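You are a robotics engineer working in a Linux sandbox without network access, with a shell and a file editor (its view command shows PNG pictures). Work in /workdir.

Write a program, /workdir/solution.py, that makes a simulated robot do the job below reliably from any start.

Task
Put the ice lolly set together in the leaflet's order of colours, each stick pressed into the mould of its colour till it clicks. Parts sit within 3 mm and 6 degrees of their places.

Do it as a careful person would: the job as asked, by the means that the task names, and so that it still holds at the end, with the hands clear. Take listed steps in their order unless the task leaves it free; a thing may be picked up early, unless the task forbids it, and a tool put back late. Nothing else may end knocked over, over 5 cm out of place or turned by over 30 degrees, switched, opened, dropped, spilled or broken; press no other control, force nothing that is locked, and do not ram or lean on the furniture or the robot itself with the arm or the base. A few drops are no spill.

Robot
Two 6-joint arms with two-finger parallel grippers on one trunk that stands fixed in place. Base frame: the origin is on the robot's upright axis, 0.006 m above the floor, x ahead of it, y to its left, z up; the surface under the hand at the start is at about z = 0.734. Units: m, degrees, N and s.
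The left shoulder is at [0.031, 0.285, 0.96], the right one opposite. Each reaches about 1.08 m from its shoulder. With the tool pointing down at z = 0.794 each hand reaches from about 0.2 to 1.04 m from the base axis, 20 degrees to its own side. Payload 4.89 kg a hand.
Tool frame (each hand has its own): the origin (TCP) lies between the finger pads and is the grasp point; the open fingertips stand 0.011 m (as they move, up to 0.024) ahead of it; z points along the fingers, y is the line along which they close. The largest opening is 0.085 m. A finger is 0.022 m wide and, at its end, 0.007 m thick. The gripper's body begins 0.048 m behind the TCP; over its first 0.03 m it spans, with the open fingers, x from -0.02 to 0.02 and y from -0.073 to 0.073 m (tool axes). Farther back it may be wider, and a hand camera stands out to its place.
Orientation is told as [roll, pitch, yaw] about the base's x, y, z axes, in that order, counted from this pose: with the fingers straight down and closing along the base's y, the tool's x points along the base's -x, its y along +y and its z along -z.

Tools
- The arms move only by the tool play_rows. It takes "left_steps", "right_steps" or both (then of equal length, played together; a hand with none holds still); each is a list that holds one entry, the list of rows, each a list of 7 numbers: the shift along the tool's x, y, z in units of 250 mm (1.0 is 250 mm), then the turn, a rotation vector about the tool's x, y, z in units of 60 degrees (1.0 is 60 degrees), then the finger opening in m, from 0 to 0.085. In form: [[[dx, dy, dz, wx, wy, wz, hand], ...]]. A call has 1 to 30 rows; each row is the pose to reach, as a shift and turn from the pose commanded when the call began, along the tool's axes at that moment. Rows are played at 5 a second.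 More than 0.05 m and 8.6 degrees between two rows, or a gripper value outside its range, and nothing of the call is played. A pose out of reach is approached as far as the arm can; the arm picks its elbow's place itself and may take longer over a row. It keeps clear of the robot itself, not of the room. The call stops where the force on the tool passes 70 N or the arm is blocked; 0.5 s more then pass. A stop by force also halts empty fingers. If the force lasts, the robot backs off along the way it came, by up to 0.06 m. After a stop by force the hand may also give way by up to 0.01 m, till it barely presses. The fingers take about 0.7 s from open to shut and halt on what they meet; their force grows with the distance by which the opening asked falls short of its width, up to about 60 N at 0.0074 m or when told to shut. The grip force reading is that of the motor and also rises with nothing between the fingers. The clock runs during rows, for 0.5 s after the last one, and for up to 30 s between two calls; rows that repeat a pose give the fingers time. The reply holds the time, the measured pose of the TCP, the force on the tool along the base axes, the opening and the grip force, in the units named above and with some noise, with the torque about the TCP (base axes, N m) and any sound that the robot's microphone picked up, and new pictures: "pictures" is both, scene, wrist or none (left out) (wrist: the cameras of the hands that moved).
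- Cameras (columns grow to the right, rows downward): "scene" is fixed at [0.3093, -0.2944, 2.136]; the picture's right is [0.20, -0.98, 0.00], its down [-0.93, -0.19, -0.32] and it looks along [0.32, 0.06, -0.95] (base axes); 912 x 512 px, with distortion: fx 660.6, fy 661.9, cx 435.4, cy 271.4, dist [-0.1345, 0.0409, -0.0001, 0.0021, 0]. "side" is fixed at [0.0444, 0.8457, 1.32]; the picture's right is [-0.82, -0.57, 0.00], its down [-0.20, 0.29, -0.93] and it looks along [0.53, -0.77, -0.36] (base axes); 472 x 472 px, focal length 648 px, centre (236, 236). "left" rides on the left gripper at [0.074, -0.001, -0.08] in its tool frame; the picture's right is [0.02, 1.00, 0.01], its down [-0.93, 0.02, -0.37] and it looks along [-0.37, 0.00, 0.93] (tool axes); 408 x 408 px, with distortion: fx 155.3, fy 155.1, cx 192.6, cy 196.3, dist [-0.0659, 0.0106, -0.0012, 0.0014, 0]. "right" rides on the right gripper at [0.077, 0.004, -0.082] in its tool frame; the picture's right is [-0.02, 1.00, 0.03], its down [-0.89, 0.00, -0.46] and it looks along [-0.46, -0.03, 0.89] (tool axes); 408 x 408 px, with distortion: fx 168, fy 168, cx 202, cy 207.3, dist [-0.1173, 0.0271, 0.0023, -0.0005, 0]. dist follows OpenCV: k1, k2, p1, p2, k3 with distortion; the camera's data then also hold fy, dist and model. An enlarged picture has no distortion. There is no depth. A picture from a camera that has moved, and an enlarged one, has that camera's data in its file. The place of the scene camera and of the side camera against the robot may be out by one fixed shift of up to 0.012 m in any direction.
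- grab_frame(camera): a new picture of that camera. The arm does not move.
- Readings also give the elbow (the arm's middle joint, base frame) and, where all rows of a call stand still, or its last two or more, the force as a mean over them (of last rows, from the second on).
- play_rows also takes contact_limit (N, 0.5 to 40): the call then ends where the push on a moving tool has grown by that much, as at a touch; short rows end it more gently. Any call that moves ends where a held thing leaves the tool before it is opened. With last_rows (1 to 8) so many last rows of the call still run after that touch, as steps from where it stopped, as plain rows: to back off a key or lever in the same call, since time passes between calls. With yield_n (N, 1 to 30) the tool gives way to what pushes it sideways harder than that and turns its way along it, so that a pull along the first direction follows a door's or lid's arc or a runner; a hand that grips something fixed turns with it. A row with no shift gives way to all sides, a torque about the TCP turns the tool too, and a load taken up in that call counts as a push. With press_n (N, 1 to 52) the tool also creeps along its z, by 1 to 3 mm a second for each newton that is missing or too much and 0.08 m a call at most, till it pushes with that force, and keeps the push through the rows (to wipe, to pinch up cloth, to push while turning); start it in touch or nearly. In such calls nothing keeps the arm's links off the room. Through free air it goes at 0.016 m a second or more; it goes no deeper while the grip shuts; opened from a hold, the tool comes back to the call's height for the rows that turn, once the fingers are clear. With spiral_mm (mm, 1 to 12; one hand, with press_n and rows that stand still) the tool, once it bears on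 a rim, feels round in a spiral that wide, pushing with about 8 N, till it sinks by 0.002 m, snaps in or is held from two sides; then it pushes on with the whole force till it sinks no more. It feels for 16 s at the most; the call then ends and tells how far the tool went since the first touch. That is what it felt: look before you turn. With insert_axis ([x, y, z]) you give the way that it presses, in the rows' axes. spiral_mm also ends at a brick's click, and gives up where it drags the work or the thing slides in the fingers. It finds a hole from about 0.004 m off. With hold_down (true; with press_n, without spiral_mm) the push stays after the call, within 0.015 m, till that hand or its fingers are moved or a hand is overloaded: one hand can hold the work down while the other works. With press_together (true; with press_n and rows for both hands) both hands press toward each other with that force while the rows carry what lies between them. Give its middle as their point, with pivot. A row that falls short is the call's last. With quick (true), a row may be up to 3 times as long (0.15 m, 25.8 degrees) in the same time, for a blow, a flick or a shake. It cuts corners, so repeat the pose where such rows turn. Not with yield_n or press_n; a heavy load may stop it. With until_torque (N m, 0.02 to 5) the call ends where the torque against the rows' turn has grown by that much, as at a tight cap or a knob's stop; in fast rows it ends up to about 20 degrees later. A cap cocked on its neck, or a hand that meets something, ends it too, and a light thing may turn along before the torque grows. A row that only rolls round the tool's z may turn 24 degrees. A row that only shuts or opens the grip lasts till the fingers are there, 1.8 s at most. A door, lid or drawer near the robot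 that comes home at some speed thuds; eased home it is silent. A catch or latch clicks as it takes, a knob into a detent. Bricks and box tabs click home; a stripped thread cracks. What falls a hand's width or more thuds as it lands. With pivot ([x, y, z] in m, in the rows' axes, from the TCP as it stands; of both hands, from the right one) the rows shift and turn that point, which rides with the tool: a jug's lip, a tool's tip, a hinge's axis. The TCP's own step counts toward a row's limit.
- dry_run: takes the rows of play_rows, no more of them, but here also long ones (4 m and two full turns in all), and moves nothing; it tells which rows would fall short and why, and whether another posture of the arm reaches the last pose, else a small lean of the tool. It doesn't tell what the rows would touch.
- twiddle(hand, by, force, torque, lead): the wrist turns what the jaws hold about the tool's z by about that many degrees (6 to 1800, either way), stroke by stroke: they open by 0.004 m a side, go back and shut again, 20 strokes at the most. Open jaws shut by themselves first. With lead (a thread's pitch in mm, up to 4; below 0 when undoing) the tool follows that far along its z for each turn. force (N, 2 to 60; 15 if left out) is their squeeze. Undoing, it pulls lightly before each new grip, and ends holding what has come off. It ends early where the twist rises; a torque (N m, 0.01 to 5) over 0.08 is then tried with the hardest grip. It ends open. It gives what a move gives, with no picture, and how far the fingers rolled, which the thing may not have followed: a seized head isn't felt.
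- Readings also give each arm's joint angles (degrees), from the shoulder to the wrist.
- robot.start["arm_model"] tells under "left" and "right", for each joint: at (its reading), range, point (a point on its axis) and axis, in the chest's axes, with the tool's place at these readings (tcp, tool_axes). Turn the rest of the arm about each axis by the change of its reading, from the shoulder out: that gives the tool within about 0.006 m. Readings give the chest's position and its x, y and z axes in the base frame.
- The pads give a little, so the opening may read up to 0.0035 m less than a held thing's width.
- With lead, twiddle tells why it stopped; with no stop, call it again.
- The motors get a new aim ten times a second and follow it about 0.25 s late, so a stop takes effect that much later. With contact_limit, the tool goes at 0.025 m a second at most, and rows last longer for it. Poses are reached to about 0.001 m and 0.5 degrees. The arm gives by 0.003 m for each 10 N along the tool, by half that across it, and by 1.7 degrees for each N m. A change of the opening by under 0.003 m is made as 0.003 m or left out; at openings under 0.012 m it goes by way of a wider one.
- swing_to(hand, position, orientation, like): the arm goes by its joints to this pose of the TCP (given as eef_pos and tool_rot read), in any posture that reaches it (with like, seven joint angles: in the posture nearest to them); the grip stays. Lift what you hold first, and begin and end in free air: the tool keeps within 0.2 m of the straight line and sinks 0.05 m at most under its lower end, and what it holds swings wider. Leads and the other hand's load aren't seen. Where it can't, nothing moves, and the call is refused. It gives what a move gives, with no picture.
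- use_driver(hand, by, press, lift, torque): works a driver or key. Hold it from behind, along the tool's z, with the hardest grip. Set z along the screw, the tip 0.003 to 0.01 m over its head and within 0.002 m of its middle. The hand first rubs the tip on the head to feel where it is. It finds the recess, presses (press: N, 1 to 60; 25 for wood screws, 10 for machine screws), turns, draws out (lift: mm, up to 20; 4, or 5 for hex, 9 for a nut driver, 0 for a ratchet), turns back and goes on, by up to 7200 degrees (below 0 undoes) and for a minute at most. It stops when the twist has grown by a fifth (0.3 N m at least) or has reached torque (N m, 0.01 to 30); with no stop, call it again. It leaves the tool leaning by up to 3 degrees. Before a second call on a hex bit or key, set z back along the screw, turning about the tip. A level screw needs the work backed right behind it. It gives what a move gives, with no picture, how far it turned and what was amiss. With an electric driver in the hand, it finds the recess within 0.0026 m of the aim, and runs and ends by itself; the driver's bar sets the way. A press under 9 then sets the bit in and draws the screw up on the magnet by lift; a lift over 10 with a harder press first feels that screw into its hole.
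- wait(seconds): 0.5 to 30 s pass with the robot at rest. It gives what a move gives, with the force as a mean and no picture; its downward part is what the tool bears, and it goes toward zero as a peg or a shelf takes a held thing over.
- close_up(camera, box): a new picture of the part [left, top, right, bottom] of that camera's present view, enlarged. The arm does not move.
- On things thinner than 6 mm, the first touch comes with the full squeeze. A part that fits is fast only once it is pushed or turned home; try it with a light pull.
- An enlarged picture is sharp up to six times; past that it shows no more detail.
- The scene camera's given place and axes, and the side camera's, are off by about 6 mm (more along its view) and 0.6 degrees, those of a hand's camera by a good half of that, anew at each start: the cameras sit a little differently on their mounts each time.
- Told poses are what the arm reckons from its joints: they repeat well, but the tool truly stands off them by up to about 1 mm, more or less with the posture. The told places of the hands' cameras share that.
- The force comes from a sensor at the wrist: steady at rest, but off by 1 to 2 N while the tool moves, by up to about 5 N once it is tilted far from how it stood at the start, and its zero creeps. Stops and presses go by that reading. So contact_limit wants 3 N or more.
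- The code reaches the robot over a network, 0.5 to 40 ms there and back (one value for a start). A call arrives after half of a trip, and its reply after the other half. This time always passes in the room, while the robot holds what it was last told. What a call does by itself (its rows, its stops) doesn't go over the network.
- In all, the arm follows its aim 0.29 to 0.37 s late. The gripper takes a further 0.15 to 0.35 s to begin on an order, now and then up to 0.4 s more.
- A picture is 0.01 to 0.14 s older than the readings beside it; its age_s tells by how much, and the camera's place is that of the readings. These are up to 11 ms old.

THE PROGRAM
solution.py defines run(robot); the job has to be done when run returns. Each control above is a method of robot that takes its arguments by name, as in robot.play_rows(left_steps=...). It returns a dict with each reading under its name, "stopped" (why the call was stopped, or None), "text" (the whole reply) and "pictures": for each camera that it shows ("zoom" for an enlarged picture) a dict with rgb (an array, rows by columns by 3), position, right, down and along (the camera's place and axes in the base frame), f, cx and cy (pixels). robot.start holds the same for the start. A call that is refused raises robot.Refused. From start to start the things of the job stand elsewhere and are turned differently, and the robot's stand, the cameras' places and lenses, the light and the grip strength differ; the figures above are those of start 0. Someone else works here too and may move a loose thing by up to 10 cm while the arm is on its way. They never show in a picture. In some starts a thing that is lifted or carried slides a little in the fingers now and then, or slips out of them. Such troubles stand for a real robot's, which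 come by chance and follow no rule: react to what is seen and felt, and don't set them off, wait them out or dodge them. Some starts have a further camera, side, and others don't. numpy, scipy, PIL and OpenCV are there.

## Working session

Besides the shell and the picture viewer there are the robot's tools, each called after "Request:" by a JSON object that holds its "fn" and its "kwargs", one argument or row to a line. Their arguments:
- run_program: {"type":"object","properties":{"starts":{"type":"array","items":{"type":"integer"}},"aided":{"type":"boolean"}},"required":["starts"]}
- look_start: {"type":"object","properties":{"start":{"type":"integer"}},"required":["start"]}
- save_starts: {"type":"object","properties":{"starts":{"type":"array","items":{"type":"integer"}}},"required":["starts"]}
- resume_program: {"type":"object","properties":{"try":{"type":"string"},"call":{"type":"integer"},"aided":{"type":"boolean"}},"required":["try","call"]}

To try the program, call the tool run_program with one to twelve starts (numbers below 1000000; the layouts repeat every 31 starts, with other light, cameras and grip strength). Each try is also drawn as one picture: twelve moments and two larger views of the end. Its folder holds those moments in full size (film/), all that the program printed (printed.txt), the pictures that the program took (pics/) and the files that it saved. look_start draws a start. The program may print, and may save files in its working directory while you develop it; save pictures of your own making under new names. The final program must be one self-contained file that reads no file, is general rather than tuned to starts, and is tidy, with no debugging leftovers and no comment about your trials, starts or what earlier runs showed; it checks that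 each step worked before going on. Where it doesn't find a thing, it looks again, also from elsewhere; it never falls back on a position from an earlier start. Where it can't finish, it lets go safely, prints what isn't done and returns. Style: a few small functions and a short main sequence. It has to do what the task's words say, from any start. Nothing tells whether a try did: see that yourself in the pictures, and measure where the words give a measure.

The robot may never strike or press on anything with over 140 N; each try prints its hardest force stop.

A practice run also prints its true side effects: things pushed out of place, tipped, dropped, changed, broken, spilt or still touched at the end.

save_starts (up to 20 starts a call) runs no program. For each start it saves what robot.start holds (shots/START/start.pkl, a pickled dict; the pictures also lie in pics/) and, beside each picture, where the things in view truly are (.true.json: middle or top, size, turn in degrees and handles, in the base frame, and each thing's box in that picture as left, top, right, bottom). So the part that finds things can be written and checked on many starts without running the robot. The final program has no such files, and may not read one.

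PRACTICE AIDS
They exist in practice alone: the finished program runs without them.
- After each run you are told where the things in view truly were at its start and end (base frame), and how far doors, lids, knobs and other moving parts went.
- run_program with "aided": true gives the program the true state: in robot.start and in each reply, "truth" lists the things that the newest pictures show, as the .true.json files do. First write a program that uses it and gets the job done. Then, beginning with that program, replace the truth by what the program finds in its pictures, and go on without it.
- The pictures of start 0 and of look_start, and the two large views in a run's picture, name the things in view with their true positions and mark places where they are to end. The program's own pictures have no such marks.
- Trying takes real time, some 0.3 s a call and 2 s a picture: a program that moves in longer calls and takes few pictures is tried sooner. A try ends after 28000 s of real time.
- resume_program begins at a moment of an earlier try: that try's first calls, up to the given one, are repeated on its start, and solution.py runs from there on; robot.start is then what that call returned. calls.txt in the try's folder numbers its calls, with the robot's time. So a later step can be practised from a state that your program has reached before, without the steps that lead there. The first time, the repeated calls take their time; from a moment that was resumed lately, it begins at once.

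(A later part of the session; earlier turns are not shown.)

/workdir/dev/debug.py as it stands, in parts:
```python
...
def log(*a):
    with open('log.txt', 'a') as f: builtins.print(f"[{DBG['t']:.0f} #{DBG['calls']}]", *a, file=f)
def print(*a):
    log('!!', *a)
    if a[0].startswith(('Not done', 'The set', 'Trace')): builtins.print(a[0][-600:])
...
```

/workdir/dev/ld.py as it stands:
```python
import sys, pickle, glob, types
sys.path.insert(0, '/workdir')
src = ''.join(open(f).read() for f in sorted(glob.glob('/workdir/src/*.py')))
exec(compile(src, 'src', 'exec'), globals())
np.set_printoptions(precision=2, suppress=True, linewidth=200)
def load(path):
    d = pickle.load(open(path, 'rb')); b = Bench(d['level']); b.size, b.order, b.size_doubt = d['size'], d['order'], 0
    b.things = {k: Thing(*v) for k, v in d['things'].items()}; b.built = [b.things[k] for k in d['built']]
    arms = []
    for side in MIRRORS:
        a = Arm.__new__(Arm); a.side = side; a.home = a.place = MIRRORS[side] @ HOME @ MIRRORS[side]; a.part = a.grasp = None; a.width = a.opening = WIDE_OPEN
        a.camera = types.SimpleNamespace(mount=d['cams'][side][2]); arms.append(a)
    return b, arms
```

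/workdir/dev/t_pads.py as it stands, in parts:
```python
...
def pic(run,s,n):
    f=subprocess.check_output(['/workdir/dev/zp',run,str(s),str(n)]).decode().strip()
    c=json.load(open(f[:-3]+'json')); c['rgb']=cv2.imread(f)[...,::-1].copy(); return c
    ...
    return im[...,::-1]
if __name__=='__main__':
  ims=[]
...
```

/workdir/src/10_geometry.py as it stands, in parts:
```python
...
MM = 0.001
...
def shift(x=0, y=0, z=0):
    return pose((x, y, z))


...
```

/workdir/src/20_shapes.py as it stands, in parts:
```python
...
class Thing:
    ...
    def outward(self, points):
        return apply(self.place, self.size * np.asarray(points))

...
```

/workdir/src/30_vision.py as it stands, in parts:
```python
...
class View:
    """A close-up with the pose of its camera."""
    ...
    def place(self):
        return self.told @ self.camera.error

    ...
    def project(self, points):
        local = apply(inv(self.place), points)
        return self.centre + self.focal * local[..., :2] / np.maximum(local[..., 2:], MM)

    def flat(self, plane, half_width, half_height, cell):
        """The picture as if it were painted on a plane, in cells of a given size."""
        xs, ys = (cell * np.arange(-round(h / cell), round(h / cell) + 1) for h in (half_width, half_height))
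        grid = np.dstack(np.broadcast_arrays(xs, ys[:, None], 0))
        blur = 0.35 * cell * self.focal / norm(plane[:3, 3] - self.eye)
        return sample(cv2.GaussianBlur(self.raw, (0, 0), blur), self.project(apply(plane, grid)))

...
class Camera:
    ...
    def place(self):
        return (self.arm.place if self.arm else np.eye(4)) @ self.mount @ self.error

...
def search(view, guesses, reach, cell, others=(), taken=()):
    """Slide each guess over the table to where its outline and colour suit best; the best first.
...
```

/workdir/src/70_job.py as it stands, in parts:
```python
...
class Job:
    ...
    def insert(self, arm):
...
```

Request:
{"fn": "run_program", "kwargs": {
  "starts": [48,53,49,57,58,59,60,61,62,63,65,66],
  "aided": true
}}

```text
start 48: the program ran to its end; ended at 586 s after 326 calls; force stops 0; side effects: none; picture: runs/027_start48/film.png
truly, at the start (base frame, m): lolly stand middle [0.764, 0.159, 0.793], turned -98.0 degrees; lolly rack middle [0.803, 0.537, 0.773], turned 6.0 degrees; lolly mould middle [0.817, 0.447, 0.797], turned -84.0 degrees; lolly mould middle [0.872, 0.286, 0.791], turned 89.0 degrees; lolly mould middle [0.635, 0.32, 0.762], turned 3.0 degrees; lolly mould middle [0.951, 0.232, 0.791], turned 53.0 degrees; lolly mould middle [0.648, 0.214, 0.791], turned 59.0 degrees; lolly mould middle [0.746, 0.369, 0.797], turned -84.0 degrees; lolly stick middle [0.877, 0.187, 0.765], turned 76.0 degrees; lolly stick middle [0.873, -0.162, 0.801], turned 90.0 degrees; lolly stick middle [0.902, 0.039, 0.765], turned 144.0 degrees; lolly stick middle [0.73, -0.164, 0.771], turned 70.0 degrees; lolly stick middle [0.757, -0.035, 0.765], turned 69.0 degrees; lolly stick middle [0.872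, -0.091, 0.801], turned 90.0 degrees; mould board middle [0.811, 0.452, 0.773], turned -84.0 degrees; stick board middle [0.868, -0.126, 0.773], turned -90.0 degrees
truly, at the end (base frame, m): lolly stand middle [0.764, 0.159, 0.793], turned -98.0 degrees; lolly rack middle [0.764, 0.159, 0.825], turned 82.0 degrees; lolly mould middle [0.752, 0.066, 0.809], turned -97.0 degrees; lolly mould middle [0.757, 0.103, 0.809], turned 83.0 degrees; lolly mould middle [0.762, 0.14, 0.809], turned 82.0 degrees; lolly mould middle [0.766, 0.177, 0.809], turned 82.0 degrees; lolly mould middle [0.772, 0.214, 0.809], turned 82.0 degrees; lolly mould middle [0.777, 0.251, 0.809], turned -98.0 degrees; lolly stick middle [0.752, 0.066, 0.844], turned 83.0 degrees; lolly stick middle [0.758, 0.102, 0.844], turned 83.0 degrees; lolly stick middle [0.763, 0.14, 0.844], turned 82.0 degrees; lolly stick middle [0.767, 0.177, 0.844], turned -98.0 degrees; lolly stick middle [0.772, 0.214, 0.844], turned -98.0 degrees; lolly stick middle [0.777, 0.251, 0.844], turned 82.0 degrees
The set is put together.

start 53: the program ran to its end; ended at 601 s after 330 calls; force stops 0; side effects: none; picture: runs/027_start53/film.png
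truly, at the start (base frame, m): lolly stand middle [0.666, 0.301, 0.792], turned 35.0 degrees; lolly rack middle [0.749, 0.7, 0.773], turned 178.0 degrees; lolly mould middle [0.671, 0.552, 0.796], turned 92.0 degrees; lolly mould middle [0.838, 0.398, 0.79], turned -140.0 degrees; lolly mould middle [0.747, 0.554, 0.796], turned -91.0 degrees; lolly mould middle [0.745, 0.622, 0.796], turned -88.0 degrees; lolly mould middle [1.031, 0.605, 0.79], turned 32.0 degrees; lolly mould middle [0.611, 0.556, 0.796], turned -22.0 degrees; lolly stick middle [0.949, 0.055, 0.764], turned -91.0 degrees; lolly stick middle [0.575, 0.038, 0.767], turned 117.0 degrees; lolly stick middle [0.842, -0.022, 0.764], turned -18.0 degrees; lolly stick middle [0.592, 0.118, 0.764], turned 40.0 degrees; lolly stick middle [0.744, 0.026, 0.799], turned 105.0 degrees; lolly stick middle [0.727, 0.091, 0.799], turned -80.0 degrees; yellow t-shirt middle [0.717, -0.169, 0.783], its own corners (two of the hem, then the upper outer ends) [[0.636, -0.176, 0.751], [0.71, -0.16, 0.751], [0.762, -0.269, 0.751], [0.661, -0.099, 0.751]], the middle of its top edge [0.808, -0.193, 0.751], 20% lying open; stick board middle [0.731, 0.057, 0.772], turned -75.0 degrees
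truly, at the end (base frame, m): lolly stand middle [0.666, 0.301, 0.792], turned 35.0 degrees; lolly rack middle [0.666, 0.301, 0.822], turned -145.0 degrees; lolly mould middle [0.592, 0.25, 0.807], turned 35.0 degrees; lolly mould middle [0.621, 0.271, 0.807], turned -145.0 degrees; lolly mould middle [0.65, 0.292, 0.807], turned -145.0 degrees; lolly mould middle [0.681, 0.312, 0.807], turned -146.0 degrees; lolly mould middle [0.711, 0.333, 0.807], turned -145.0 degrees; lolly mould middle [0.74, 0.353, 0.807], turned 35.0 degrees; lolly stick middle [0.592, 0.25, 0.841], turned 35.0 degrees; lolly stick middle [0.621, 0.271, 0.841], turned -145.0 degrees; lolly stick middle [0.651, 0.291, 0.841], turned -145.0 degrees; lolly stick middle [0.681, 0.312, 0.842], turned -144.0 degrees; lolly stick middle [0.711, 0.332, 0.841], turned 35.0 degrees; lolly stick middle [0.74, 0.353, 0.841], turned -145.0 degrees
The set is put together.

start 49: the program ran to its end; ended at 564 s after 319 calls; force stops 0; side effects: none; picture: runs/027_start49/film.png
truly, at the start (base frame, m): lolly stand middle [0.702, 0.098, 0.776], turned -36.0 degrees; lolly rack middle [0.813, 0.487, 0.757], turned 1.0 degrees; lolly mould middle [0.911, 0.249, 0.774], turned 175.0 degrees; lolly mould middle [0.908, 0.075, 0.774], turned -25.0 degrees; lolly mould middle [0.748, 0.41, 0.779], turned 89.0 degrees; lolly mould middle [0.822, 0.409, 0.779], turned 88.0 degrees; lolly mould middle [1.002, 0.383, 0.774], turned 146.0 degrees; lolly mould middle [0.67, 0.372, 0.774], turned 20.0 degrees; lolly stick middle [0.735, -0.055, 0.749], turned -15.0 degrees; lolly stick middle [0.644, -0.082, 0.749], turned 106.0 degrees; lolly stick middle [0.941, -0.03, 0.749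], turned -50.0 degrees; lolly stick middle [0.839, -0.178, 0.783], turned -91.0 degrees; lolly stick middle [0.836, -0.111, 0.783], turned 93.0 degrees; lolly stick middle [0.841, -0.255, 0.749], turned -168.0 degrees; mould board middle [0.818, 0.413, 0.756], turned -91.0 degrees; stick board middle [0.833, -0.144, 0.756], turned -87.0 degrees
truly, at the end (base frame, m): lolly stand middle [0.702, 0.098, 0.776], turned -36.0 degrees; lolly rack middle [0.703, 0.098, 0.806], turned -36.0 degrees; lolly mould middle [0.631, 0.15, 0.791], turned 144.0 degrees; lolly mould middle [0.66, 0.128, 0.791], turned -36.0 degrees; lolly mould middle [0.689, 0.107, 0.791], turned 144.0 degrees; lolly mould middle [0.717, 0.087, 0.791], turned 144.0 degrees; lolly mould middle [0.746, 0.066, 0.791], turned 144.0 degrees; lolly mould middle [0.774, 0.045, 0.791], turned -36.0 degrees; lolly stick middle [0.631, 0.15, 0.824], turned 144.0 degrees; lolly stick middle [0.66, 0.129, 0.824], turned -36.0 degrees; lolly stick middle [0.689, 0.108, 0.824], turned 144.0 degrees; lolly stick middle [0.717, 0.087, 0.824], turned -36.0 degrees; lolly stick middle [0.746, 0.066, 0.824], turned 145.0 degrees; lolly stick middle [0.775, 0.045, 0.824], turned -36.0 degrees
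The set is put together.

start 57: the program ran to its end; ended at 610 s after 322 calls; force stops 0; side effects: none; picture: runs/027_start57/film.png
truly, at the start (base frame, m): lolly stand middle [0.731, 0.105, 0.777], turned -153.0 degrees; lolly rack middle [0.87, 0.407, 0.757], turned 176.0 degrees; lolly mould middle [0.958, 0.108, 0.775], turned 71.0 degrees; lolly mould middle [0.88, -0.097, 0.775], turned 169.0 degrees; lolly mould middle [0.702, 0.335, 0.775], turned -114.0 degrees; lolly mould middle [0.786, 0.269, 0.781], turned 89.0 degrees; lolly mould middle [0.942, 0.184, 0.775], turned 111.0 degrees; lolly mould middle [0.864, 0.337, 0.781], turned 89.0 degrees; lolly stick middle [0.775, -0.125, 0.749], turned -32.0 degrees; lolly stick middle [0.784, -0.027, 0.749], turned 87.0 degrees; lolly stick middle [0.962, -0.361, 0.749], turned 169.0 degrees; lolly stick middle [0.945, -0.042, 0.749], turned 87.0 degrees; lolly stick middle [0.828, -0.203, 0.784], turned 81.0 degrees; lolly stick middle [0.818, -0.272, 0.784], turned 87.0 degrees; mould board middle [0.859, 0.342, 0.757], turned -91.0 degrees; stick board middle [0.818, -0.237, 0.757], turned -99.0 degrees
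truly, at the end (base frame, m): lolly stand middle [0.732, 0.106, 0.777], turned -153.0 degrees; lolly rack middle [0.732, 0.107, 0.807], turned -153.0 degrees; lolly mould middle [0.813, 0.148, 0.792], turned 27.0 degrees; lolly mould middle [0.781, 0.132, 0.792], turned -153.0 degrees; lolly mould middle [0.748, 0.115, 0.792], turned -153.0 degrees; lolly mould middle [0.716, 0.099, 0.792], turned 27.0 degrees; lolly mould middle [0.684, 0.082, 0.792], turned 27.0 degrees; lolly mould middle [0.651, 0.065, 0.792], turned 27.0 degrees; lolly stick middle [0.814, 0.147, 0.826], turned -153.0 degrees; lolly stick middle [0.782, 0.131, 0.826], turned 27.0 degrees; lolly stick middle [0.748, 0.115, 0.826], turned -153.0 degrees; lolly stick middle [0.716, 0.098, 0.826], turned -153.0 degrees; lolly stick middle [0.684, 0.082, 0.826], turned 26.0 degrees; lolly stick middle [0.651, 0.065, 0.826], turned 26.0 degrees
The set is put together.

start 58: the program ran to its end; ended at 598 s after 333 calls; force stops 0; side effects: none; picture: runs/027_start58/film.png
truly, at the start (base frame, m): lolly stand middle [0.757, -0.006, 0.777], turned -95.0 degrees; lolly rack middle [0.878, 0.361, 0.757], turned -5.0 degrees; lolly mould middle [0.868, 0.269, 0.781], turned -95.0 degrees; lolly mould middle [0.86, -0.013, 0.775], turned 136.0 degrees; lolly mould middle [0.696, 0.274, 0.775], turned -40.0 degrees; lolly mould middle [0.946, 0.081, 0.775], turned -17.0 degrees; lolly mould middle [0.868, 0.062, 0.775], turned 101.0 degrees; lolly mould middle [0.782, 0.204, 0.781], turned -95.0 degrees; lolly stick middle [0.938, -0.381, 0.748], turned -11.0 degrees; lolly stick middle [0.794, -0.316, 0.784], turned -106.0 degrees; lolly stick middle [0.876,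 -0.119, 0.748], turned 17.0 degrees; lolly stick middle [0.678, -0.204, 0.755], turned -150.0 degrees; lolly stick middle [0.651, -0.28, 0.754], turned -153.0 degrees; lolly stick middle [0.807, -0.245, 0.784], turned -96.0 degrees; yellow t-shirt middle [0.744, -0.512, 0.766], its own corners (two of the hem, then the upper outer ends) [[0.663, -0.511, 0.734], [0.738, -0.502, 0.734], [0.779, -0.615, 0.734], [0.695, -0.436, 0.734]], the middle of its top edge [0.833, -0.544, 0.735], 20% lying open; stick board middle [0.795, -0.279, 0.756], turned -101.0 degrees
truly, at the end (base frame, m): lolly stand middle [0.757, -0.006, 0.777], turned -95.0 degrees; lolly rack middle [0.757, -0.006, 0.809], turned -95.0 degrees; lolly mould middle [0.749, -0.1, 0.793], turned -95.0 degrees; lolly mould middle [0.752, -0.063, 0.793], turned 86.0 degrees; lolly mould middle [0.755, -0.025, 0.793], turned -95.0 degrees; lolly mould middle [0.758, 0.013, 0.793], turned 85.0 degrees; lolly mould middle [0.761, 0.05, 0.793], turned 85.0 degrees; lolly mould middle [0.765, 0.088, 0.793], turned -95.0 degrees; lolly stick middle [0.75, -0.1, 0.828], turned -95.0 degrees; lolly stick middle [0.753, -0.063, 0.828], turned -94.0 degrees; lolly stick middle [0.756, -0.025, 0.829], turned -95.0 degrees; lolly stick middle [0.758, 0.013, 0.828], turned -94.0 degrees; lolly stick middle [0.762, 0.05, 0.828], turned -94.0 degrees; lolly stick middle [0.765, 0.088, 0.828], turned -95.0 degrees
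The set is put together.

start 59: the program ran to its end; ended at 617 s after 338 calls; force stops 0; side effects: none; picture: runs/027_start59/film.png
truly, at the start (base frame, m): lolly stand middle [0.762, -0.01, 0.787], turned -85.0 degrees; lolly rack middle [0.806, 0.367, 0.766], turned -175.0 degrees; lolly mould middle [0.945, 0.101, 0.785], turned -31.0 degrees; lolly mould middle [0.87, 0.009, 0.785], turned 140.0 degrees; lolly mould middle [0.668, 0.29, 0.791], turned 134.0 degrees; lolly mould middle [0.82, 0.272, 0.791], turned 95.0 degrees; lolly mould middle [1.03, 0.28, 0.764], turned 102.0 degrees; lolly mould middle [0.678, 0.194, 0.791], turned -19.0 degrees; lolly stick middle [0.875, -0.308, 0.795], turned -84.0 degrees; lolly stick middle [0.722, -0.234, 0.763], turned -81.0 degrees; lolly stick middle [0.932, -0.388, 0.757], turned -78.0 degrees; lolly stick middle [0.869, -0.233, 0.795], turned -85.0 degrees; lolly stick middle [0.747, -0.279, 0.795], turned 33.0 degrees; lolly stick middle [1.055, -0.302, 0.757], turned -104.0 degrees; stick board middle [0.867, -0.272, 0.765], turned -85.0 degrees; yellow t-shirt middle [0.855, -0.513, 0.774], its own corners (two of the hem, then the upper outer ends) [[0.776, -0.529, 0.742], [0.847, -0.505, 0.742], [0.91, -0.608, 0.742], [0.793, -0.449, 0.742]], the middle of its top edge [0.949, -0.528, 0.742], 20% lying open
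truly, at the end (base frame, m): lolly stand middle [0.762, -0.01, 0.787], turned -85.0 degrees; lolly rack middle [0.763, -0.011, 0.82], turned -85.0 degrees; lolly mould middle [0.773, -0.11, 0.803], turned -85.0 degrees; lolly mould middle [0.769, -0.071, 0.803], turned 95.0 degrees; lolly mould middle [0.765, -0.03, 0.803], turned 95.0 degrees; lolly mould middle [0.761, 0.009, 0.803], turned 96.0 degrees; lolly mould middle [0.757, 0.049, 0.803], turned -85.0 degrees; lolly mould middle [0.753, 0.088, 0.803], turned -85.0 degrees; lolly stick middle [0.773, -0.11, 0.841], turned -85.0 degrees; lolly stick middle [0.769, -0.071, 0.841], turned -85.0 degrees; lolly stick middle [0.765, -0.03, 0.841], turned -86.0 degrees; lolly stick middle [0.761, 0.009, 0.841], turned -84.0 degrees; lolly stick middle [0.758, 0.049, 0.841], turned 95.0 degrees; lolly stick middle [0.754, 0.088, 0.841], turned -85.0 degrees
The set is put together.

start 60: the program ran to its end; ended at 668 s after 339 calls; force stops 0; side effects: none; picture: runs/027_start60/film.png
truly, at the start (base frame, m): lolly stand middle [0.711, -0.129, 0.779], turned -177.0 degrees; lolly rack middle [0.833, 0.269, 0.758], turned -2.0 degrees; lolly mould middle [0.751, 0.104, 0.783], turned 88.0 degrees; lolly mould middle [0.865, 0.013, 0.777], turned 112.0 degrees; lolly mould middle [0.598, 0.127, 0.746], turned 1.0 degrees; lolly mould middle [0.936, 0.01, 0.777], turned -58.0 degrees; lolly mould middle [0.77, 0.006, 0.777], turned -98.0 degrees; lolly mould middle [0.835, 0.175, 0.783], turned 88.0 degrees; lolly stick middle [0.94, -0.16, 0.75], turned 83.0 degrees; lolly stick middle [0.804, -0.41, 0.786], turned 91.0 degrees; lolly stick middle [0.934, -0.237, 0.75],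 turned -3.0 degrees; lolly stick middle [0.662, -0.411, 0.756], turned 89.0 degrees; lolly stick middle [0.649, -0.308, 0.754], turned -171.0 degrees; lolly stick middle [0.803, -0.337, 0.786], turned -93.0 degrees; mould board middle [0.83, 0.18, 0.757], turned -92.0 degrees; yellow t-shirt middle [0.769, -0.608, 0.767], its own corners (two of the hem, then the upper outer ends) [[0.688, -0.613, 0.736], [0.762, -0.598, 0.735], [0.811, -0.709, 0.735], [0.715, -0.536, 0.735]], the middle of its top edge [0.86, -0.635, 0.736], 20% lying open
truly, at the end (base frame, m): lolly stand middle [0.713, -0.127, 0.779], turned -177.0 degrees; lolly rack middle [0.713, -0.127, 0.811], turned 3.0 degrees; lolly mould middle [0.617, -0.133, 0.795], turned 3.0 degrees; lolly mould middle [0.656, -0.13, 0.795], turned -176.0 degrees; lolly mould middle [0.694, -0.128, 0.795], turned -177.0 degrees; lolly mould middle [0.733, -0.127, 0.795], turned 3.0 degrees; lolly mould middle [0.771, -0.123, 0.795], turned -177.0 degrees; lolly mould middle [0.81, -0.121, 0.795], turned -177.0 degrees; lolly stick middle [0.617, -0.134, 0.831], turned 3.0 degrees; lolly stick middle [0.655, -0.13, 0.831], turned 4.0 degrees; lolly stick middle [0.694, -0.128, 0.831], turned 3.0 degrees; lolly stick middle [0.733, -0.127, 0.832], turned 5.0 degrees; lolly stick middle [0.771, -0.123, 0.831], turned -177.0 degrees; lolly stick middle [0.81, -0.121, 0.831], turned -176.0 degrees
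The set is put together.

start 61: the program ran to its end; ended at 576 s after 306 calls; force stops 0; side effects: none; picture: runs/027_start61/film.png
truly, at the start (base frame, m): lolly stand middle [0.769, 0.008, 0.776], turned 36.0 degrees; lolly rack middle [0.863, 0.362, 0.757], turned 177.0 degrees; lolly mould middle [0.984, 0.1, 0.774], turned 16.0 degrees; lolly mould middle [0.855, 0.294, 0.78], turned 84.0 degrees; lolly mould middle [0.777, 0.302, 0.78], turned 84.0 degrees; lolly mould middle [0.933, -0.081, 0.774], turned 129.0 degrees; lolly mould middle [1.106, 0.276, 0.774], turned -171.0 degrees; lolly mould middle [0.714, 0.274, 0.78], turned -51.0 degrees; lolly stick middle [0.845, -0.201, 0.784], turned -93.0 degrees; lolly stick middle [0.767, -0.197, 0.784], turned -93.0 degrees; lolly stick middle [0.89, -0.341, 0.748], turned -5.0 degrees; lolly stick middle [0.675, -0.188, 0.748], turned 153.0 degrees; lolly stick middle [0.841, -0.272, 0.784], turned -99.0 degrees; lolly stick middle [0.736, -0.332, 0.748], turned 156.0 degrees; mould board middle [0.851, 0.299, 0.756], turned -96.0 degrees; stick board middle [0.838, -0.236, 0.756], turned -93.0 degrees
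truly, at the end (base frame, m): lolly stand middle [0.769, 0.008, 0.776], turned 36.0 degrees; lolly rack middle [0.769, 0.009, 0.808], turned -144.0 degrees; lolly mould middle [0.844, 0.063, 0.792], turned 36.0 degrees; lolly mould middle [0.815, 0.041, 0.792], turned 36.0 degrees; lolly mould middle [0.785, 0.02, 0.792], turned 36.0 degrees; lolly mould middle [0.754, -0.002, 0.792], turned -144.0 degrees; lolly mould middle [0.724, -0.023, 0.792], turned -144.0 degrees; lolly mould middle [0.693, -0.045, 0.792], turned 36.0 degrees; lolly stick middle [0.845, 0.062, 0.827], turned -144.0 degrees; lolly stick middle [0.815, 0.041, 0.827], turned -144.0 degrees; lolly stick middle [0.785, 0.019, 0.827], turned -144.0 degrees; lolly stick middle [0.754, -0.002, 0.827], turned 35.0 degrees; lolly stick middle [0.724, -0.023, 0.827], turned -144.0 degrees; lolly stick middle [0.694, -0.046, 0.828], turned -144.0 degrees
The set is put together.

start 62: the program ran to its end; ended at 727 s after 378 calls; force stops 0; side effects: none; picture: runs/027_start62/film.png
truly, at the start (base frame, m): lolly stand middle [0.695, -0.17, 0.776], turned 135.0 degrees; lolly rack middle [0.87, 0.17, 0.757], turned 170.0 degrees; lolly mould middle [0.859, -0.208, 0.774], turned -122.0 degrees; lolly mould middle [0.964, -0.089, 0.746], turned 95.0 degrees; lolly mould middle [0.694, 0.11, 0.746], turned 108.0 degrees; lolly mould middle [0.779, 0.029, 0.78], turned 86.0 degrees; lolly mould middle [0.86, 0.092, 0.78], turned 86.0 degrees; lolly mould middle [0.936, 0.087, 0.78], turned 86.0 degrees; lolly stick middle [0.585, -0.389, 0.749], turned 87.0 degrees; lolly stick middle [0.673, -0.357, 0.749], turned 75.0 degrees; lolly stick middle [0.884, -0.304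, 0.749], turned -174.0 degrees; lolly stick middle [0.955, -0.534, 0.749], turned -75.0 degrees; lolly stick middle [0.792, -0.486, 0.783], turned -92.0 degrees; lolly stick middle [0.795, -0.416, 0.783], turned -92.0 degrees; mould board middle [0.856, 0.097, 0.756], turned -94.0 degrees; stick board middle [0.789, -0.451, 0.756], turned -92.0 degrees
truly, at the end (base frame, m): lolly stand middle [0.695, -0.17, 0.776], turned 135.0 degrees; lolly rack middle [0.695, -0.171, 0.807], turned 135.0 degrees; lolly mould middle [0.759, -0.236, 0.791], turned -45.0 degrees; lolly mould middle [0.733, -0.21, 0.791], turned -46.0 degrees; lolly mould middle [0.708, -0.184, 0.791], turned -45.0 degrees; lolly mould middle [0.682, -0.158, 0.791], turned 135.0 degrees; lolly mould middle [0.658, -0.132, 0.791], turned 135.0 degrees; lolly mould middle [0.632, -0.106, 0.791], turned 135.0 degrees; lolly stick middle [0.759, -0.235, 0.825], turned 135.0 degrees; lolly stick middle [0.733, -0.209, 0.825], turned -45.0 degrees; lolly stick middle [0.708, -0.184, 0.825], turned -45.0 degrees; lolly stick middle [0.682, -0.158, 0.825], turned 135.0 degrees; lolly stick middle [0.658, -0.132, 0.825], turned -45.0 degrees; lolly stick middle [0.632, -0.106, 0.825], turned -45.0 degrees
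The set is put together.

start 63: the program ran to its end; ended at 566 s after 323 calls; force stops 0; side effects: none; picture: runs/027_start63/film.png
truly, at the start (base frame, m): lolly stand middle [0.78, 0.087, 0.782], turned -96.0 degrees; lolly rack middle [0.849, 0.456, 0.761], turned -172.0 degrees; lolly mould middle [0.938, 0.198, 0.779], turned 164.0 degrees; lolly mould middle [0.845, 0.299, 0.786], turned 94.0 degrees; lolly mould middle [0.694, 0.323, 0.786], turned -52.0 degrees; lolly mould middle [0.84, 0.374, 0.786], turned 94.0 degrees; lolly mould middle [0.921, 0.127, 0.779], turned 170.0 degrees; lolly mould middle [0.761, 0.293, 0.786], turned 94.0 degrees; lolly stick middle [0.843, -0.071, 0.752], turned -13.0 degrees; lolly stick middle [0.692, -0.009, 0.752], turned 165.0 degrees; lolly stick middle [0.971, -0.048, 0.752], turned 24.0 degrees; lolly stick middle [0.876, -0.145, 0.789], turned -92.0 degrees; lolly stick middle [0.869, -0.22, 0.789], turned -95.0 degrees; lolly stick middle [1.029, -0.16, 0.756], turned 46.0 degrees; stick board middle [0.867, -0.182, 0.76], turned -95.0 degrees; yellow t-shirt middle [0.85, -0.411, 0.769], its own corners (two of the hem, then the upper outer ends) [[0.771, -0.424, 0.737], [0.843, -0.403, 0.737], [0.902, -0.508, 0.736], [0.79, -0.345, 0.736]], the middle of its top edge [0.943, -0.429, 0.737], 20% lying open
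truly, at the end (base frame, m): lolly stand middle [0.78, 0.087, 0.782], turned -96.0 degrees; lolly rack middle [0.781, 0.087, 0.815], turned -96.0 degrees; lolly mould middle [0.771, -0.012, 0.798], turned -96.0 degrees; lolly mould middle [0.775, 0.027, 0.798], turned 85.0 degrees; lolly mould middle [0.779, 0.067, 0.798], turned -96.0 degrees; lolly mould middle [0.782, 0.106, 0.798], turned 84.0 degrees; lolly mould middle [0.787, 0.146, 0.798], turned 84.0 degrees; lolly mould middle [0.79, 0.186, 0.798], turned 84.0 degrees; lolly stick middle [0.771, -0.012, 0.836], turned -96.0 degrees; lolly stick middle [0.775, 0.027, 0.836], turned 85.0 degrees; lolly stick middle [0.779, 0.067, 0.836], turned -95.0 degrees; lolly stick middle [0.783, 0.106, 0.836], turned -96.0 degrees; lolly stick middle [0.787, 0.146, 0.836], turned -96.0 degrees; lolly stick middle [0.791, 0.186, 0.836], turned -96.0 degrees
The set is put together.

start 65: the program ran to its end; ended at 540 s after 302 calls; force stops 0; side effects: none; picture: runs/027_start65/film.png
truly, at the start (base frame, m): lolly stand middle [0.758, -0.033, 0.788], turned 166.0 degrees; lolly rack middle [0.87, 0.343, 0.77], turned 169.0 degrees; lolly mould middle [0.706, 0.308, 0.786], turned -50.0 degrees; lolly mould middle [1.056, 0.219, 0.786], turned -61.0 degrees; lolly mould middle [0.798, 0.29, 0.792], turned 79.0 degrees; lolly mould middle [0.777, 0.127, 0.786], turned 16.0 degrees; lolly mould middle [0.775, 0.069, 0.786], turned -97.0 degrees; lolly mould middle [0.87, 0.276, 0.792], turned -99.0 degrees; lolly stick middle [0.884, 0.075, 0.762], turned -49.0 degrees; lolly stick middle [0.794, -0.314, 0.795], turned 100.0 degrees; lolly stick middle [0.984, -0.352, 0.762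], turned 133.0 degrees; lolly stick middle [0.663, -0.137, 0.762], turned -18.0 degrees; lolly stick middle [0.739, -0.151, 0.762], turned -77.0 degrees; lolly stick middle [0.782, -0.247, 0.795], turned 100.0 degrees; yellow t-shirt middle [0.741, -0.497, 0.781], its own corners (two of the hem, then the upper outer ends) [[0.66, -0.497, 0.749], [0.734, -0.488, 0.749], [0.776, -0.601, 0.748], [0.692, -0.422, 0.748]], the middle of its top edge [0.829, -0.53, 0.749], 20% lying open; stick board middle [0.784, -0.281, 0.769], turned -80.0 degrees
truly, at the end (base frame, m): lolly stand middle [0.759, -0.034, 0.788], turned 166.0 degrees; lolly rack middle [0.759, -0.034, 0.818], turned 165.0 degrees; lolly mould middle [0.844, -0.056, 0.803], turned -15.0 degrees; lolly mould middle [0.81, -0.047, 0.803], turned -15.0 degrees; lolly mould middle [0.776, -0.039, 0.803], turned -15.0 degrees; lolly mould middle [0.742, -0.03, 0.803], turned -15.0 degrees; lolly mould middle [0.708, -0.021, 0.803], turned -15.0 degrees; lolly mould middle [0.674, -0.012, 0.803], turned 165.0 degrees; lolly stick middle [0.844, -0.055, 0.836], turned 165.0 degrees; lolly stick middle [0.81, -0.047, 0.836], turned 166.0 degrees; lolly stick middle [0.776, -0.039, 0.836], turned -14.0 degrees; lolly stick middle [0.742, -0.03, 0.836], turned -14.0 degrees; lolly stick middle [0.708, -0.021, 0.836], turned 165.0 degrees; lolly stick middle [0.674, -0.011, 0.836], turned 165.0 degrees
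The set is put together.

start 66: the program ran to its end; ended at 627 s after 335 calls; force stops 0; side effects: none; picture: runs/027_start66/film.png
truly, at the start (base frame, m): lolly stand middle [0.744, 0.111, 0.776], turned -87.0 degrees; lolly rack middle [0.817, 0.485, 0.756], turned 3.0 degrees; lolly mould middle [0.863, 0.073, 0.774], turned -113.0 degrees; lolly mould middle [0.827, 0.391, 0.78], turned 94.0 degrees; lolly mould middle [0.573, 0.414, 0.743], turned -16.0 degrees; lolly mould middle [0.944, 0.185, 0.774], turned 121.0 degrees; lolly mould middle [0.949, 0.243, 0.774], turned -97.0 degrees; lolly mould middle [0.748, 0.314, 0.78], turned 93.0 degrees; lolly stick middle [0.63, -0.074, 0.747], turned -135.0 degrees; lolly stick middle [0.836, -0.115, 0.784], turned 95.0 degrees; lolly stick middle [0.859, -0.265, 0.747], turned -31.0 degrees; lolly stick middle [0.843, -0.188, 0.784], turned 92.0 degrees; lolly stick middle [0.806, -0.063, 0.751], turned 39.0 degrees; lolly stick middle [0.697, -0.21, 0.752], turned 68.0 degrees; mould board middle [0.821, 0.396, 0.755], turned -87.0 degrees; stick board middle [0.834, -0.152, 0.755], turned -85.0 degrees
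truly, at the end (base frame, m): lolly stand middle [0.744, 0.111, 0.776], turned -87.0 degrees; lolly rack middle [0.744, 0.11, 0.809], turned -87.0 degrees; lolly mould middle [0.74, 0.208, 0.793], turned -87.0 degrees; lolly mould middle [0.742, 0.168, 0.793], turned 93.0 degrees; lolly mould middle [0.743, 0.13, 0.793], turned 93.0 degrees; lolly mould middle [0.746, 0.091, 0.793], turned 93.0 degrees; lolly mould middle [0.748, 0.052, 0.793], turned -87.0 degrees; lolly mould middle [0.75, 0.013, 0.793], turned 93.0 degrees; lolly stick middle [0.74, 0.208, 0.829], turned -87.0 degrees; lolly stick middle [0.742, 0.168, 0.829], turned 93.0 degrees; lolly stick middle [0.743, 0.13, 0.829], turned -87.0 degrees; lolly stick middle [0.746, 0.091, 0.829], turned 93.0 degrees; lolly stick middle [0.749, 0.052, 0.829], turned -87.0 degrees; lolly stick middle [0.751, 0.013, 0.829], turned -87.0 degrees
The set is put together.
```

```bash
cd /workdir && dev/rep 027; ls runs/027_start62/film; grep -h " held" runs/027*/log.txt | awk '{print $4}' | sort -n | head -12 | tr '\n' ' '
```

```text
== 027_start48
== 027_start49
== 027_start53
== 027_start57
== 027_start58
  yellow stick: the fingers shut to 26.0 mm, not on the yellow stick #238
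== 027_start59
  purple stick: the fingers shut to 0.0 mm, not on the purple stick #294
== 027_start60
== 027_start61
== 027_start62
  purple stick: the purple stick slipped out of the fingers #302
== 027_start63
== 027_start65
== 027_start66
align 72 [-0.01  0.09  0.45] [0.45 0.54 0.76] [0.9 1.  1.1 1.2 1.3 1.3 1.4 1.4] [0.8 0.9 0.9 1.  1.3]
027_start66 f31 25:13 25:1* | f32 25:10 25:1* | f29 25:18 25:8 25:-1* | f31 25:16 25:1* | f30 25:3 25:-0* | f31 25:11 25:6 25:6 34:-0*
00_0s.png
01_25s.png
02_60s.png
03_87s.png
04_114s.png
05_168s.png
06_217s.png
07_312s.png
08_389s.png
09_487s.png
10_670s.png
11_727s.png
right 0.52 0.56 0.58 0.58 0.58 0.6 0.61 0.61 0.61 0.62 0.62 
```

View /workdir/runs/027_start62/film.png

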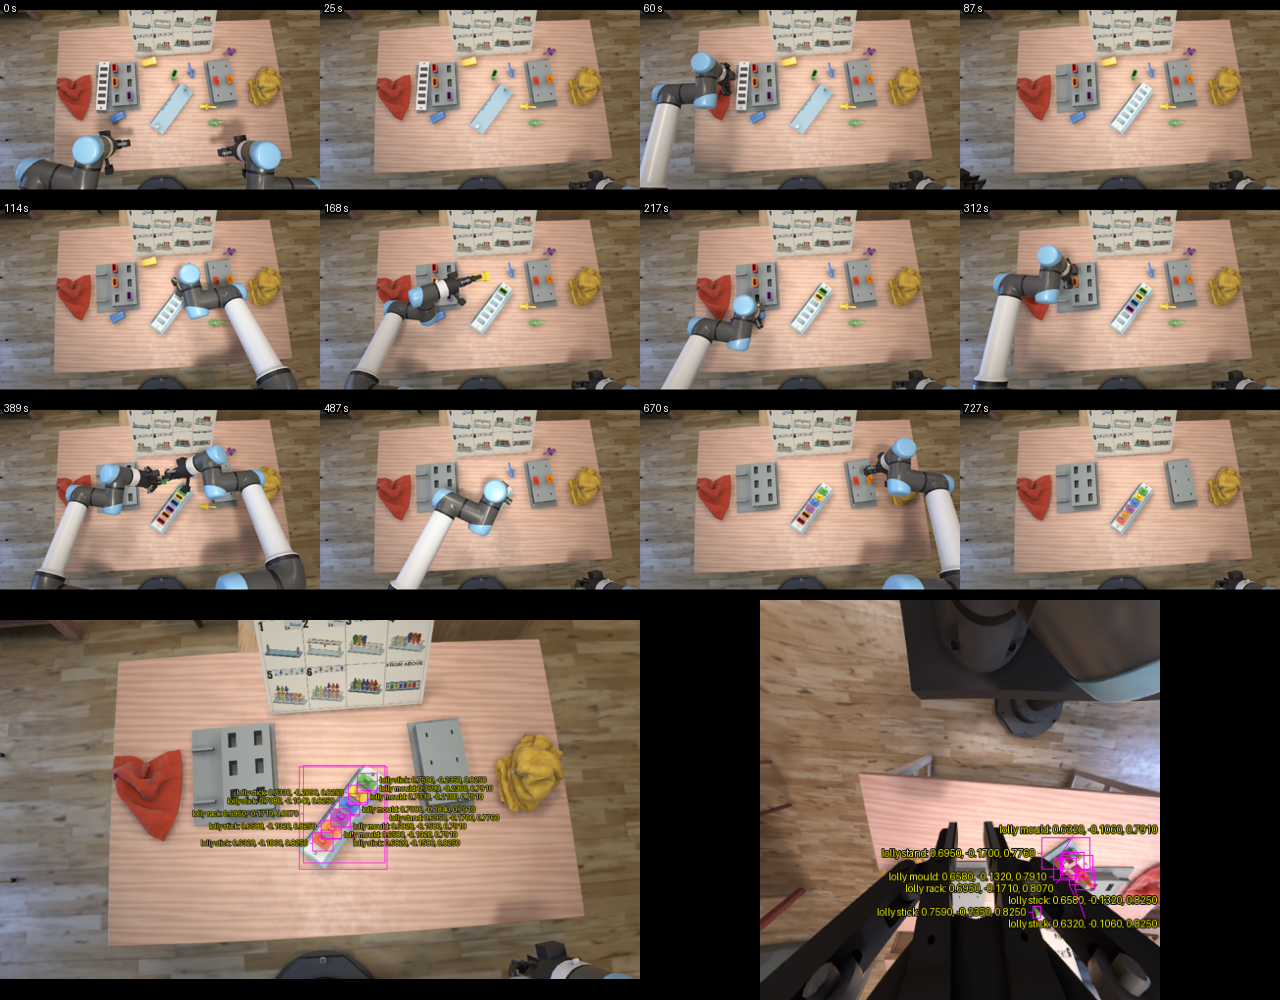

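```bash
cd /workdir && head -12 runs/027_start62/log.txt | cut -c1-150; python - <<'E'
import sys; sys.path.insert(0,'dev')
from t_pads import *
rows=[]
for s in (62,57,58):
    d=pickle.load(open(sorted(glob.glob(f'runs/027_start{s}/bench*'))[0],'rb')); print(s,list(d['order']))
    b,_=load(sorted(glob.glob(f'runs/027_start{s}/bench*'))[0]); p=b.things['leaflet'].outward((.151,.063,0))
    cam=types.SimpleNamespace(error=d['cams']['scene'][0]); best=None
    for f in sorted(glob.glob(f'runs/027_start{s}/pics/*_zoom.png'))[:45]:
        c=json.load(open(f[:-3]+'json')); c['rgb']=cv2.imread(f)[...,::-1].copy(); v=View(cam,c)
        if c['rgb'].shape[1]>500 and c['f']>2500 and norm(v.project(p)-np.array(c['rgb'].shape[1::-1])/2)<40: best=c['rgb']
    im=cv2.imread(sorted(glob.glob(f'runs/027_start{s}/film/*'))[-1]); print(im.shape)
    ds=[l.split()[-1] for l in open(f'runs/027_start{s}/log.txt') if '  stand True' in l]
    w=cv2.imread(f'runs/027_start{s}/d{int(ds[-1][1:]):03d}.jpg'); w0=cv2.imread(f'runs/027_start{s}/d{int(ds[0][1:]):03d}.jpg')
    rs=lambda i:cv2.resize(i,(int(i.shape[1]*400/i.shape[0]),400))
    rows.append(cv2.resize(np.hstack([rs(best[:,150:-150,::-1]),rs(w0),rs(w),rs(im)]),(2000,390)))
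cv2.imwrite('v/a.jpg',np.vstack(rows))
E
```

```text
[6 #4] fixture rack True 0.91 d1
[6 #5] fixture mould board True 0.69 d2
[6 #6] fixture leaflet True 0.6 d3
[6 #7] fixture stand True 0.91 d4
[6 #8] fixture stick board True 0.69 d5
[37 #28] cal [('s', 'rack', 0.94), ('s', 'mould b', 0.79), ('s', 'leaflet', 0.7), ('s', 'stand', 0.94), ('s', 'stick b', 0.66), ('l', 'mould b', 0.59)
[41 #33]  stand True 0.89 moved [ 0.1 -0.1 -0.2] d6
[41 #49] found [('blue mould', 0.76, 0.1), ('purple mould', 0.81, 0.3), ('green mould', 0.85, 0.3), ('orange mould', 0.82, 0.2), ('red mould', 0.8, 0.
[41 #49] found [('orange stick', 0.8, 0.1), ('purple stick', 0.9, 0.1), ('blue stick', 0.89, 0.1), ('red stick', 0.81, 0.0), ('green stick', 0.88, 0.1
[41 #49] surveyed, missing [] level 0.7337 size 0.9499
[41 #49] plan rack left top w16 skew 0 lean 0 cost 1.0 slant 0 room [0.3 3. ] 0.8s
[61 #52] follow left rack True 0.84 moved [-0.3 -0.1  0.1] err [-0.4 -0.4 -0.8] tilt 0/0 d7
62 ['green', 'yellow', 'blue', 'purple', 'orange', 'red']
(400, 640, 3)
57 ['yellow', 'green', 'blue', 'purple', 'red', 'orange']
(400, 640, 3)
58 ['purple', 'red', 'blue', 'yellow', 'green', 'orange']
(400, 640, 3)
```

View /workdir/v/a.jpg

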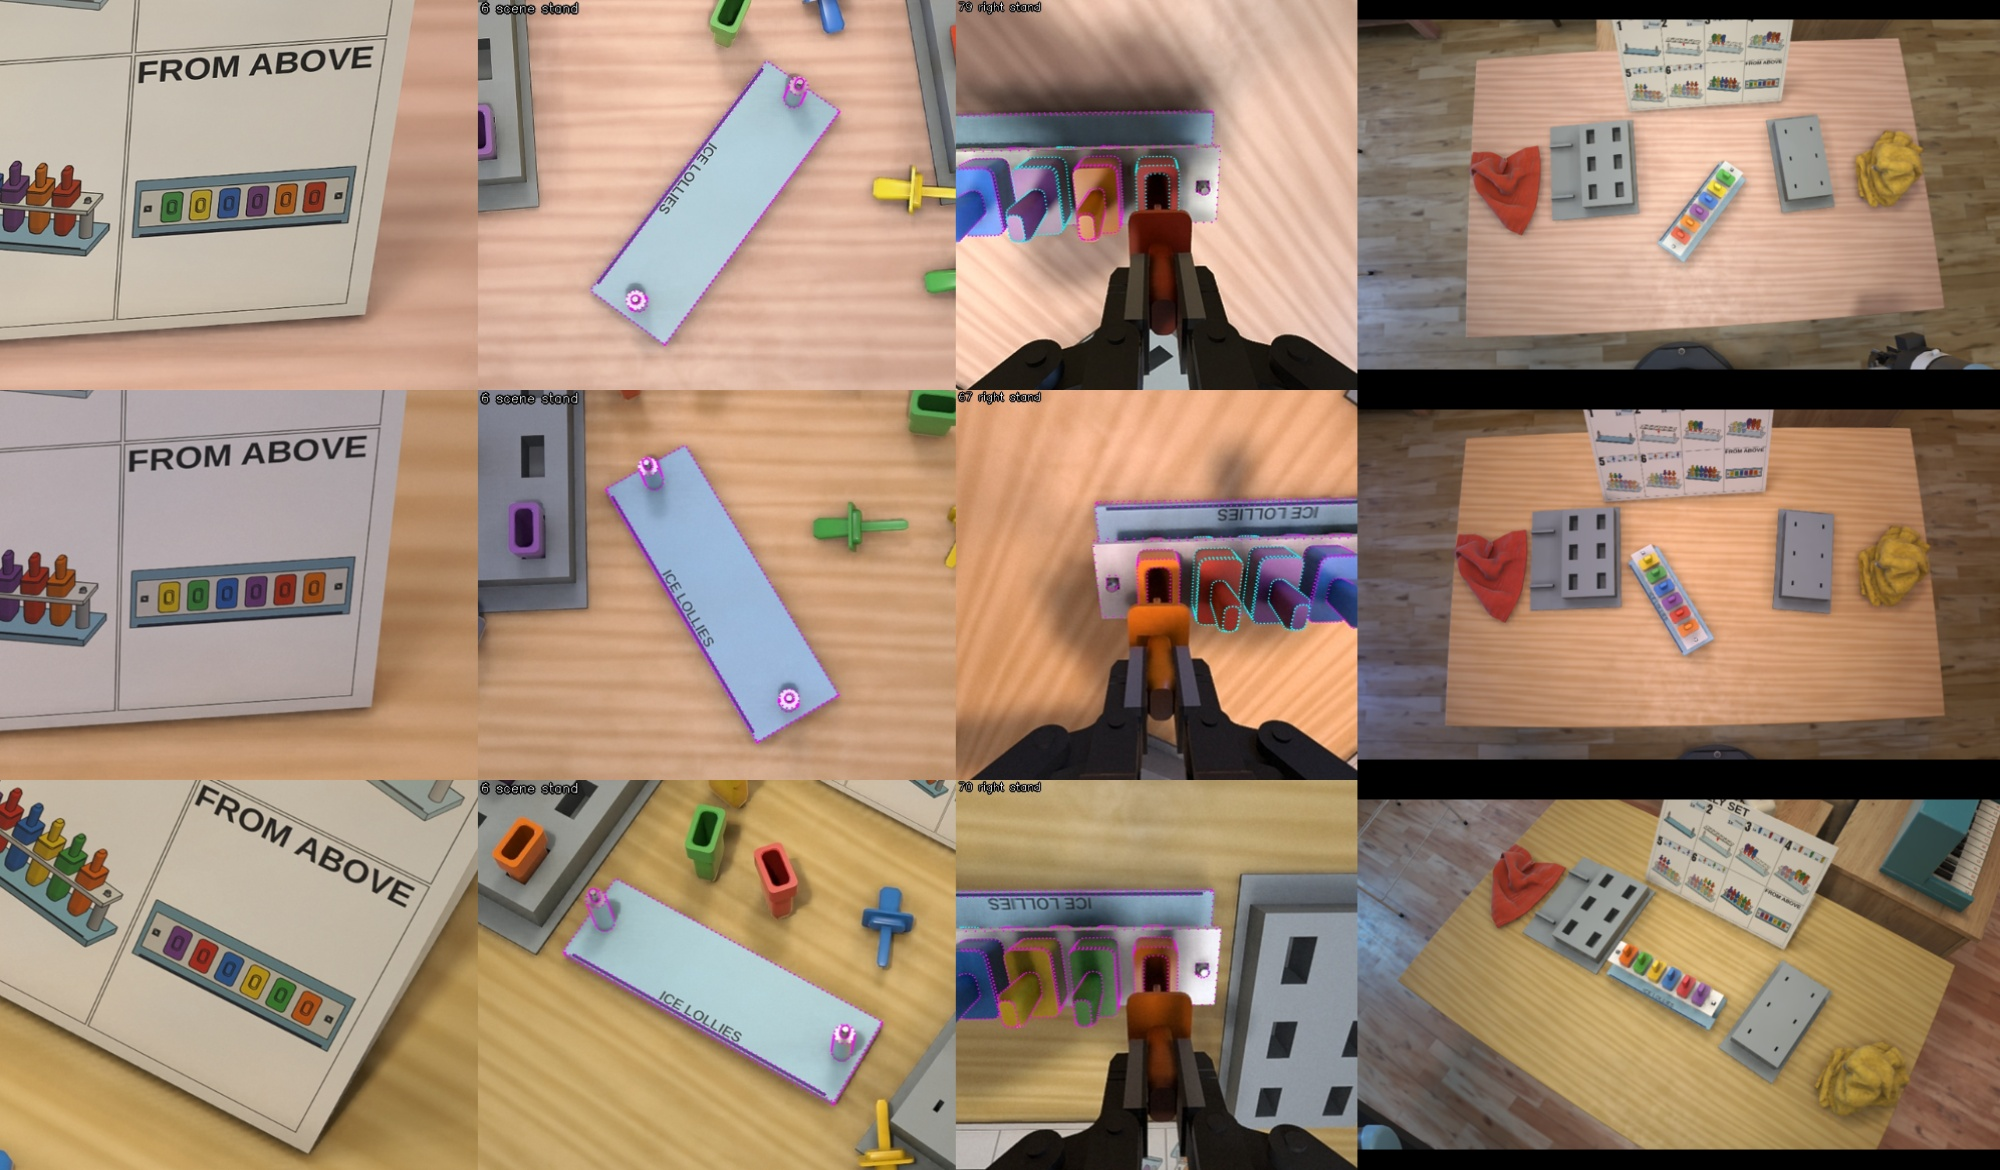

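```bash
cd /workdir && head -c 600 runs/027_start58/printed.txt; ls runs/027_start58 | grep -v "^d[0-9]"; ls runs/027_start58/pics | grep -v zoom | head; ls shots | tr '\n' ' '; ls shots/0 shots/0/pics
```

```text
The set is put together.
bench0049.pkl
bench0250.pkl
calls.txt
film
film.png
log.txt
pics
printed.txt
solution.py
000_left.json
000_left.png
000_right.json
000_right.png
000_scene.json
000_scene.png
000_side.json
000_side.png
0 1 10 11 12 126 13 15 16 17 18 19 2 20 21 22 23 24 25 26 27 28 29 3 30 31 32 33 34 35 36 37 38 4 45 5 6 64 7 8 9 95 shots/0:
pics
start.pkl

shots/0/pics:
000_left.json
000_left.png
000_left.true.json
000_right.json
000_right.png
000_right.true.json
000_scene.json
000_scene.png
000_scene.true.json
000_side.json
000_side.png
000_side.true.json
```

```bash
cd /workdir && cat > dev/t_face.py <<'E'
from t_pads import *
# rectified top of the stand as the program has it; the stripe should be at the bottom
def items(pattern):
    for d in sorted(glob.glob(pattern)):
        fs=sorted(glob.glob(d+'/bench*'))
        if not fs: continue
        run,s=d[5:8],int(d.split('start')[1]); b,_=load(fs[0]); dd=pickle.load(open(fs[0],'rb'))
        n=[int(re.search(r'#(\d+)',l)[1]) for l in open(d+'/log.txt') if '  stand True' in l][0]
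        yield d,View(types.SimpleNamespace(error=dd['cams']['scene'][0]),pic(run,s,n)),b.things['stand']
if __name__=='__main__':
    ims=[]
    for d,v,st in items(sys.argv[1]):
        im=np.uint8(v.flat(st.place@shift(z=.014*st.size),.16*st.size,.055*st.size,MM*st.size)[::-1,:,::-1]*255).copy()
        cv2.putText(im,d[5:],(90,55),0,.5,(0,0,255),1); ims.append(im)
    ims+=[ims[0]*0]*(-len(ims)%6)
    cv2.imwrite('v/a.jpg',np.vstack([np.hstack(ims[k:k+6]) for k in range(0,len(ims),6)]))
E
python dev/t_face.py 'runs/02[1-7]_*'
```

```text
(no output)
```

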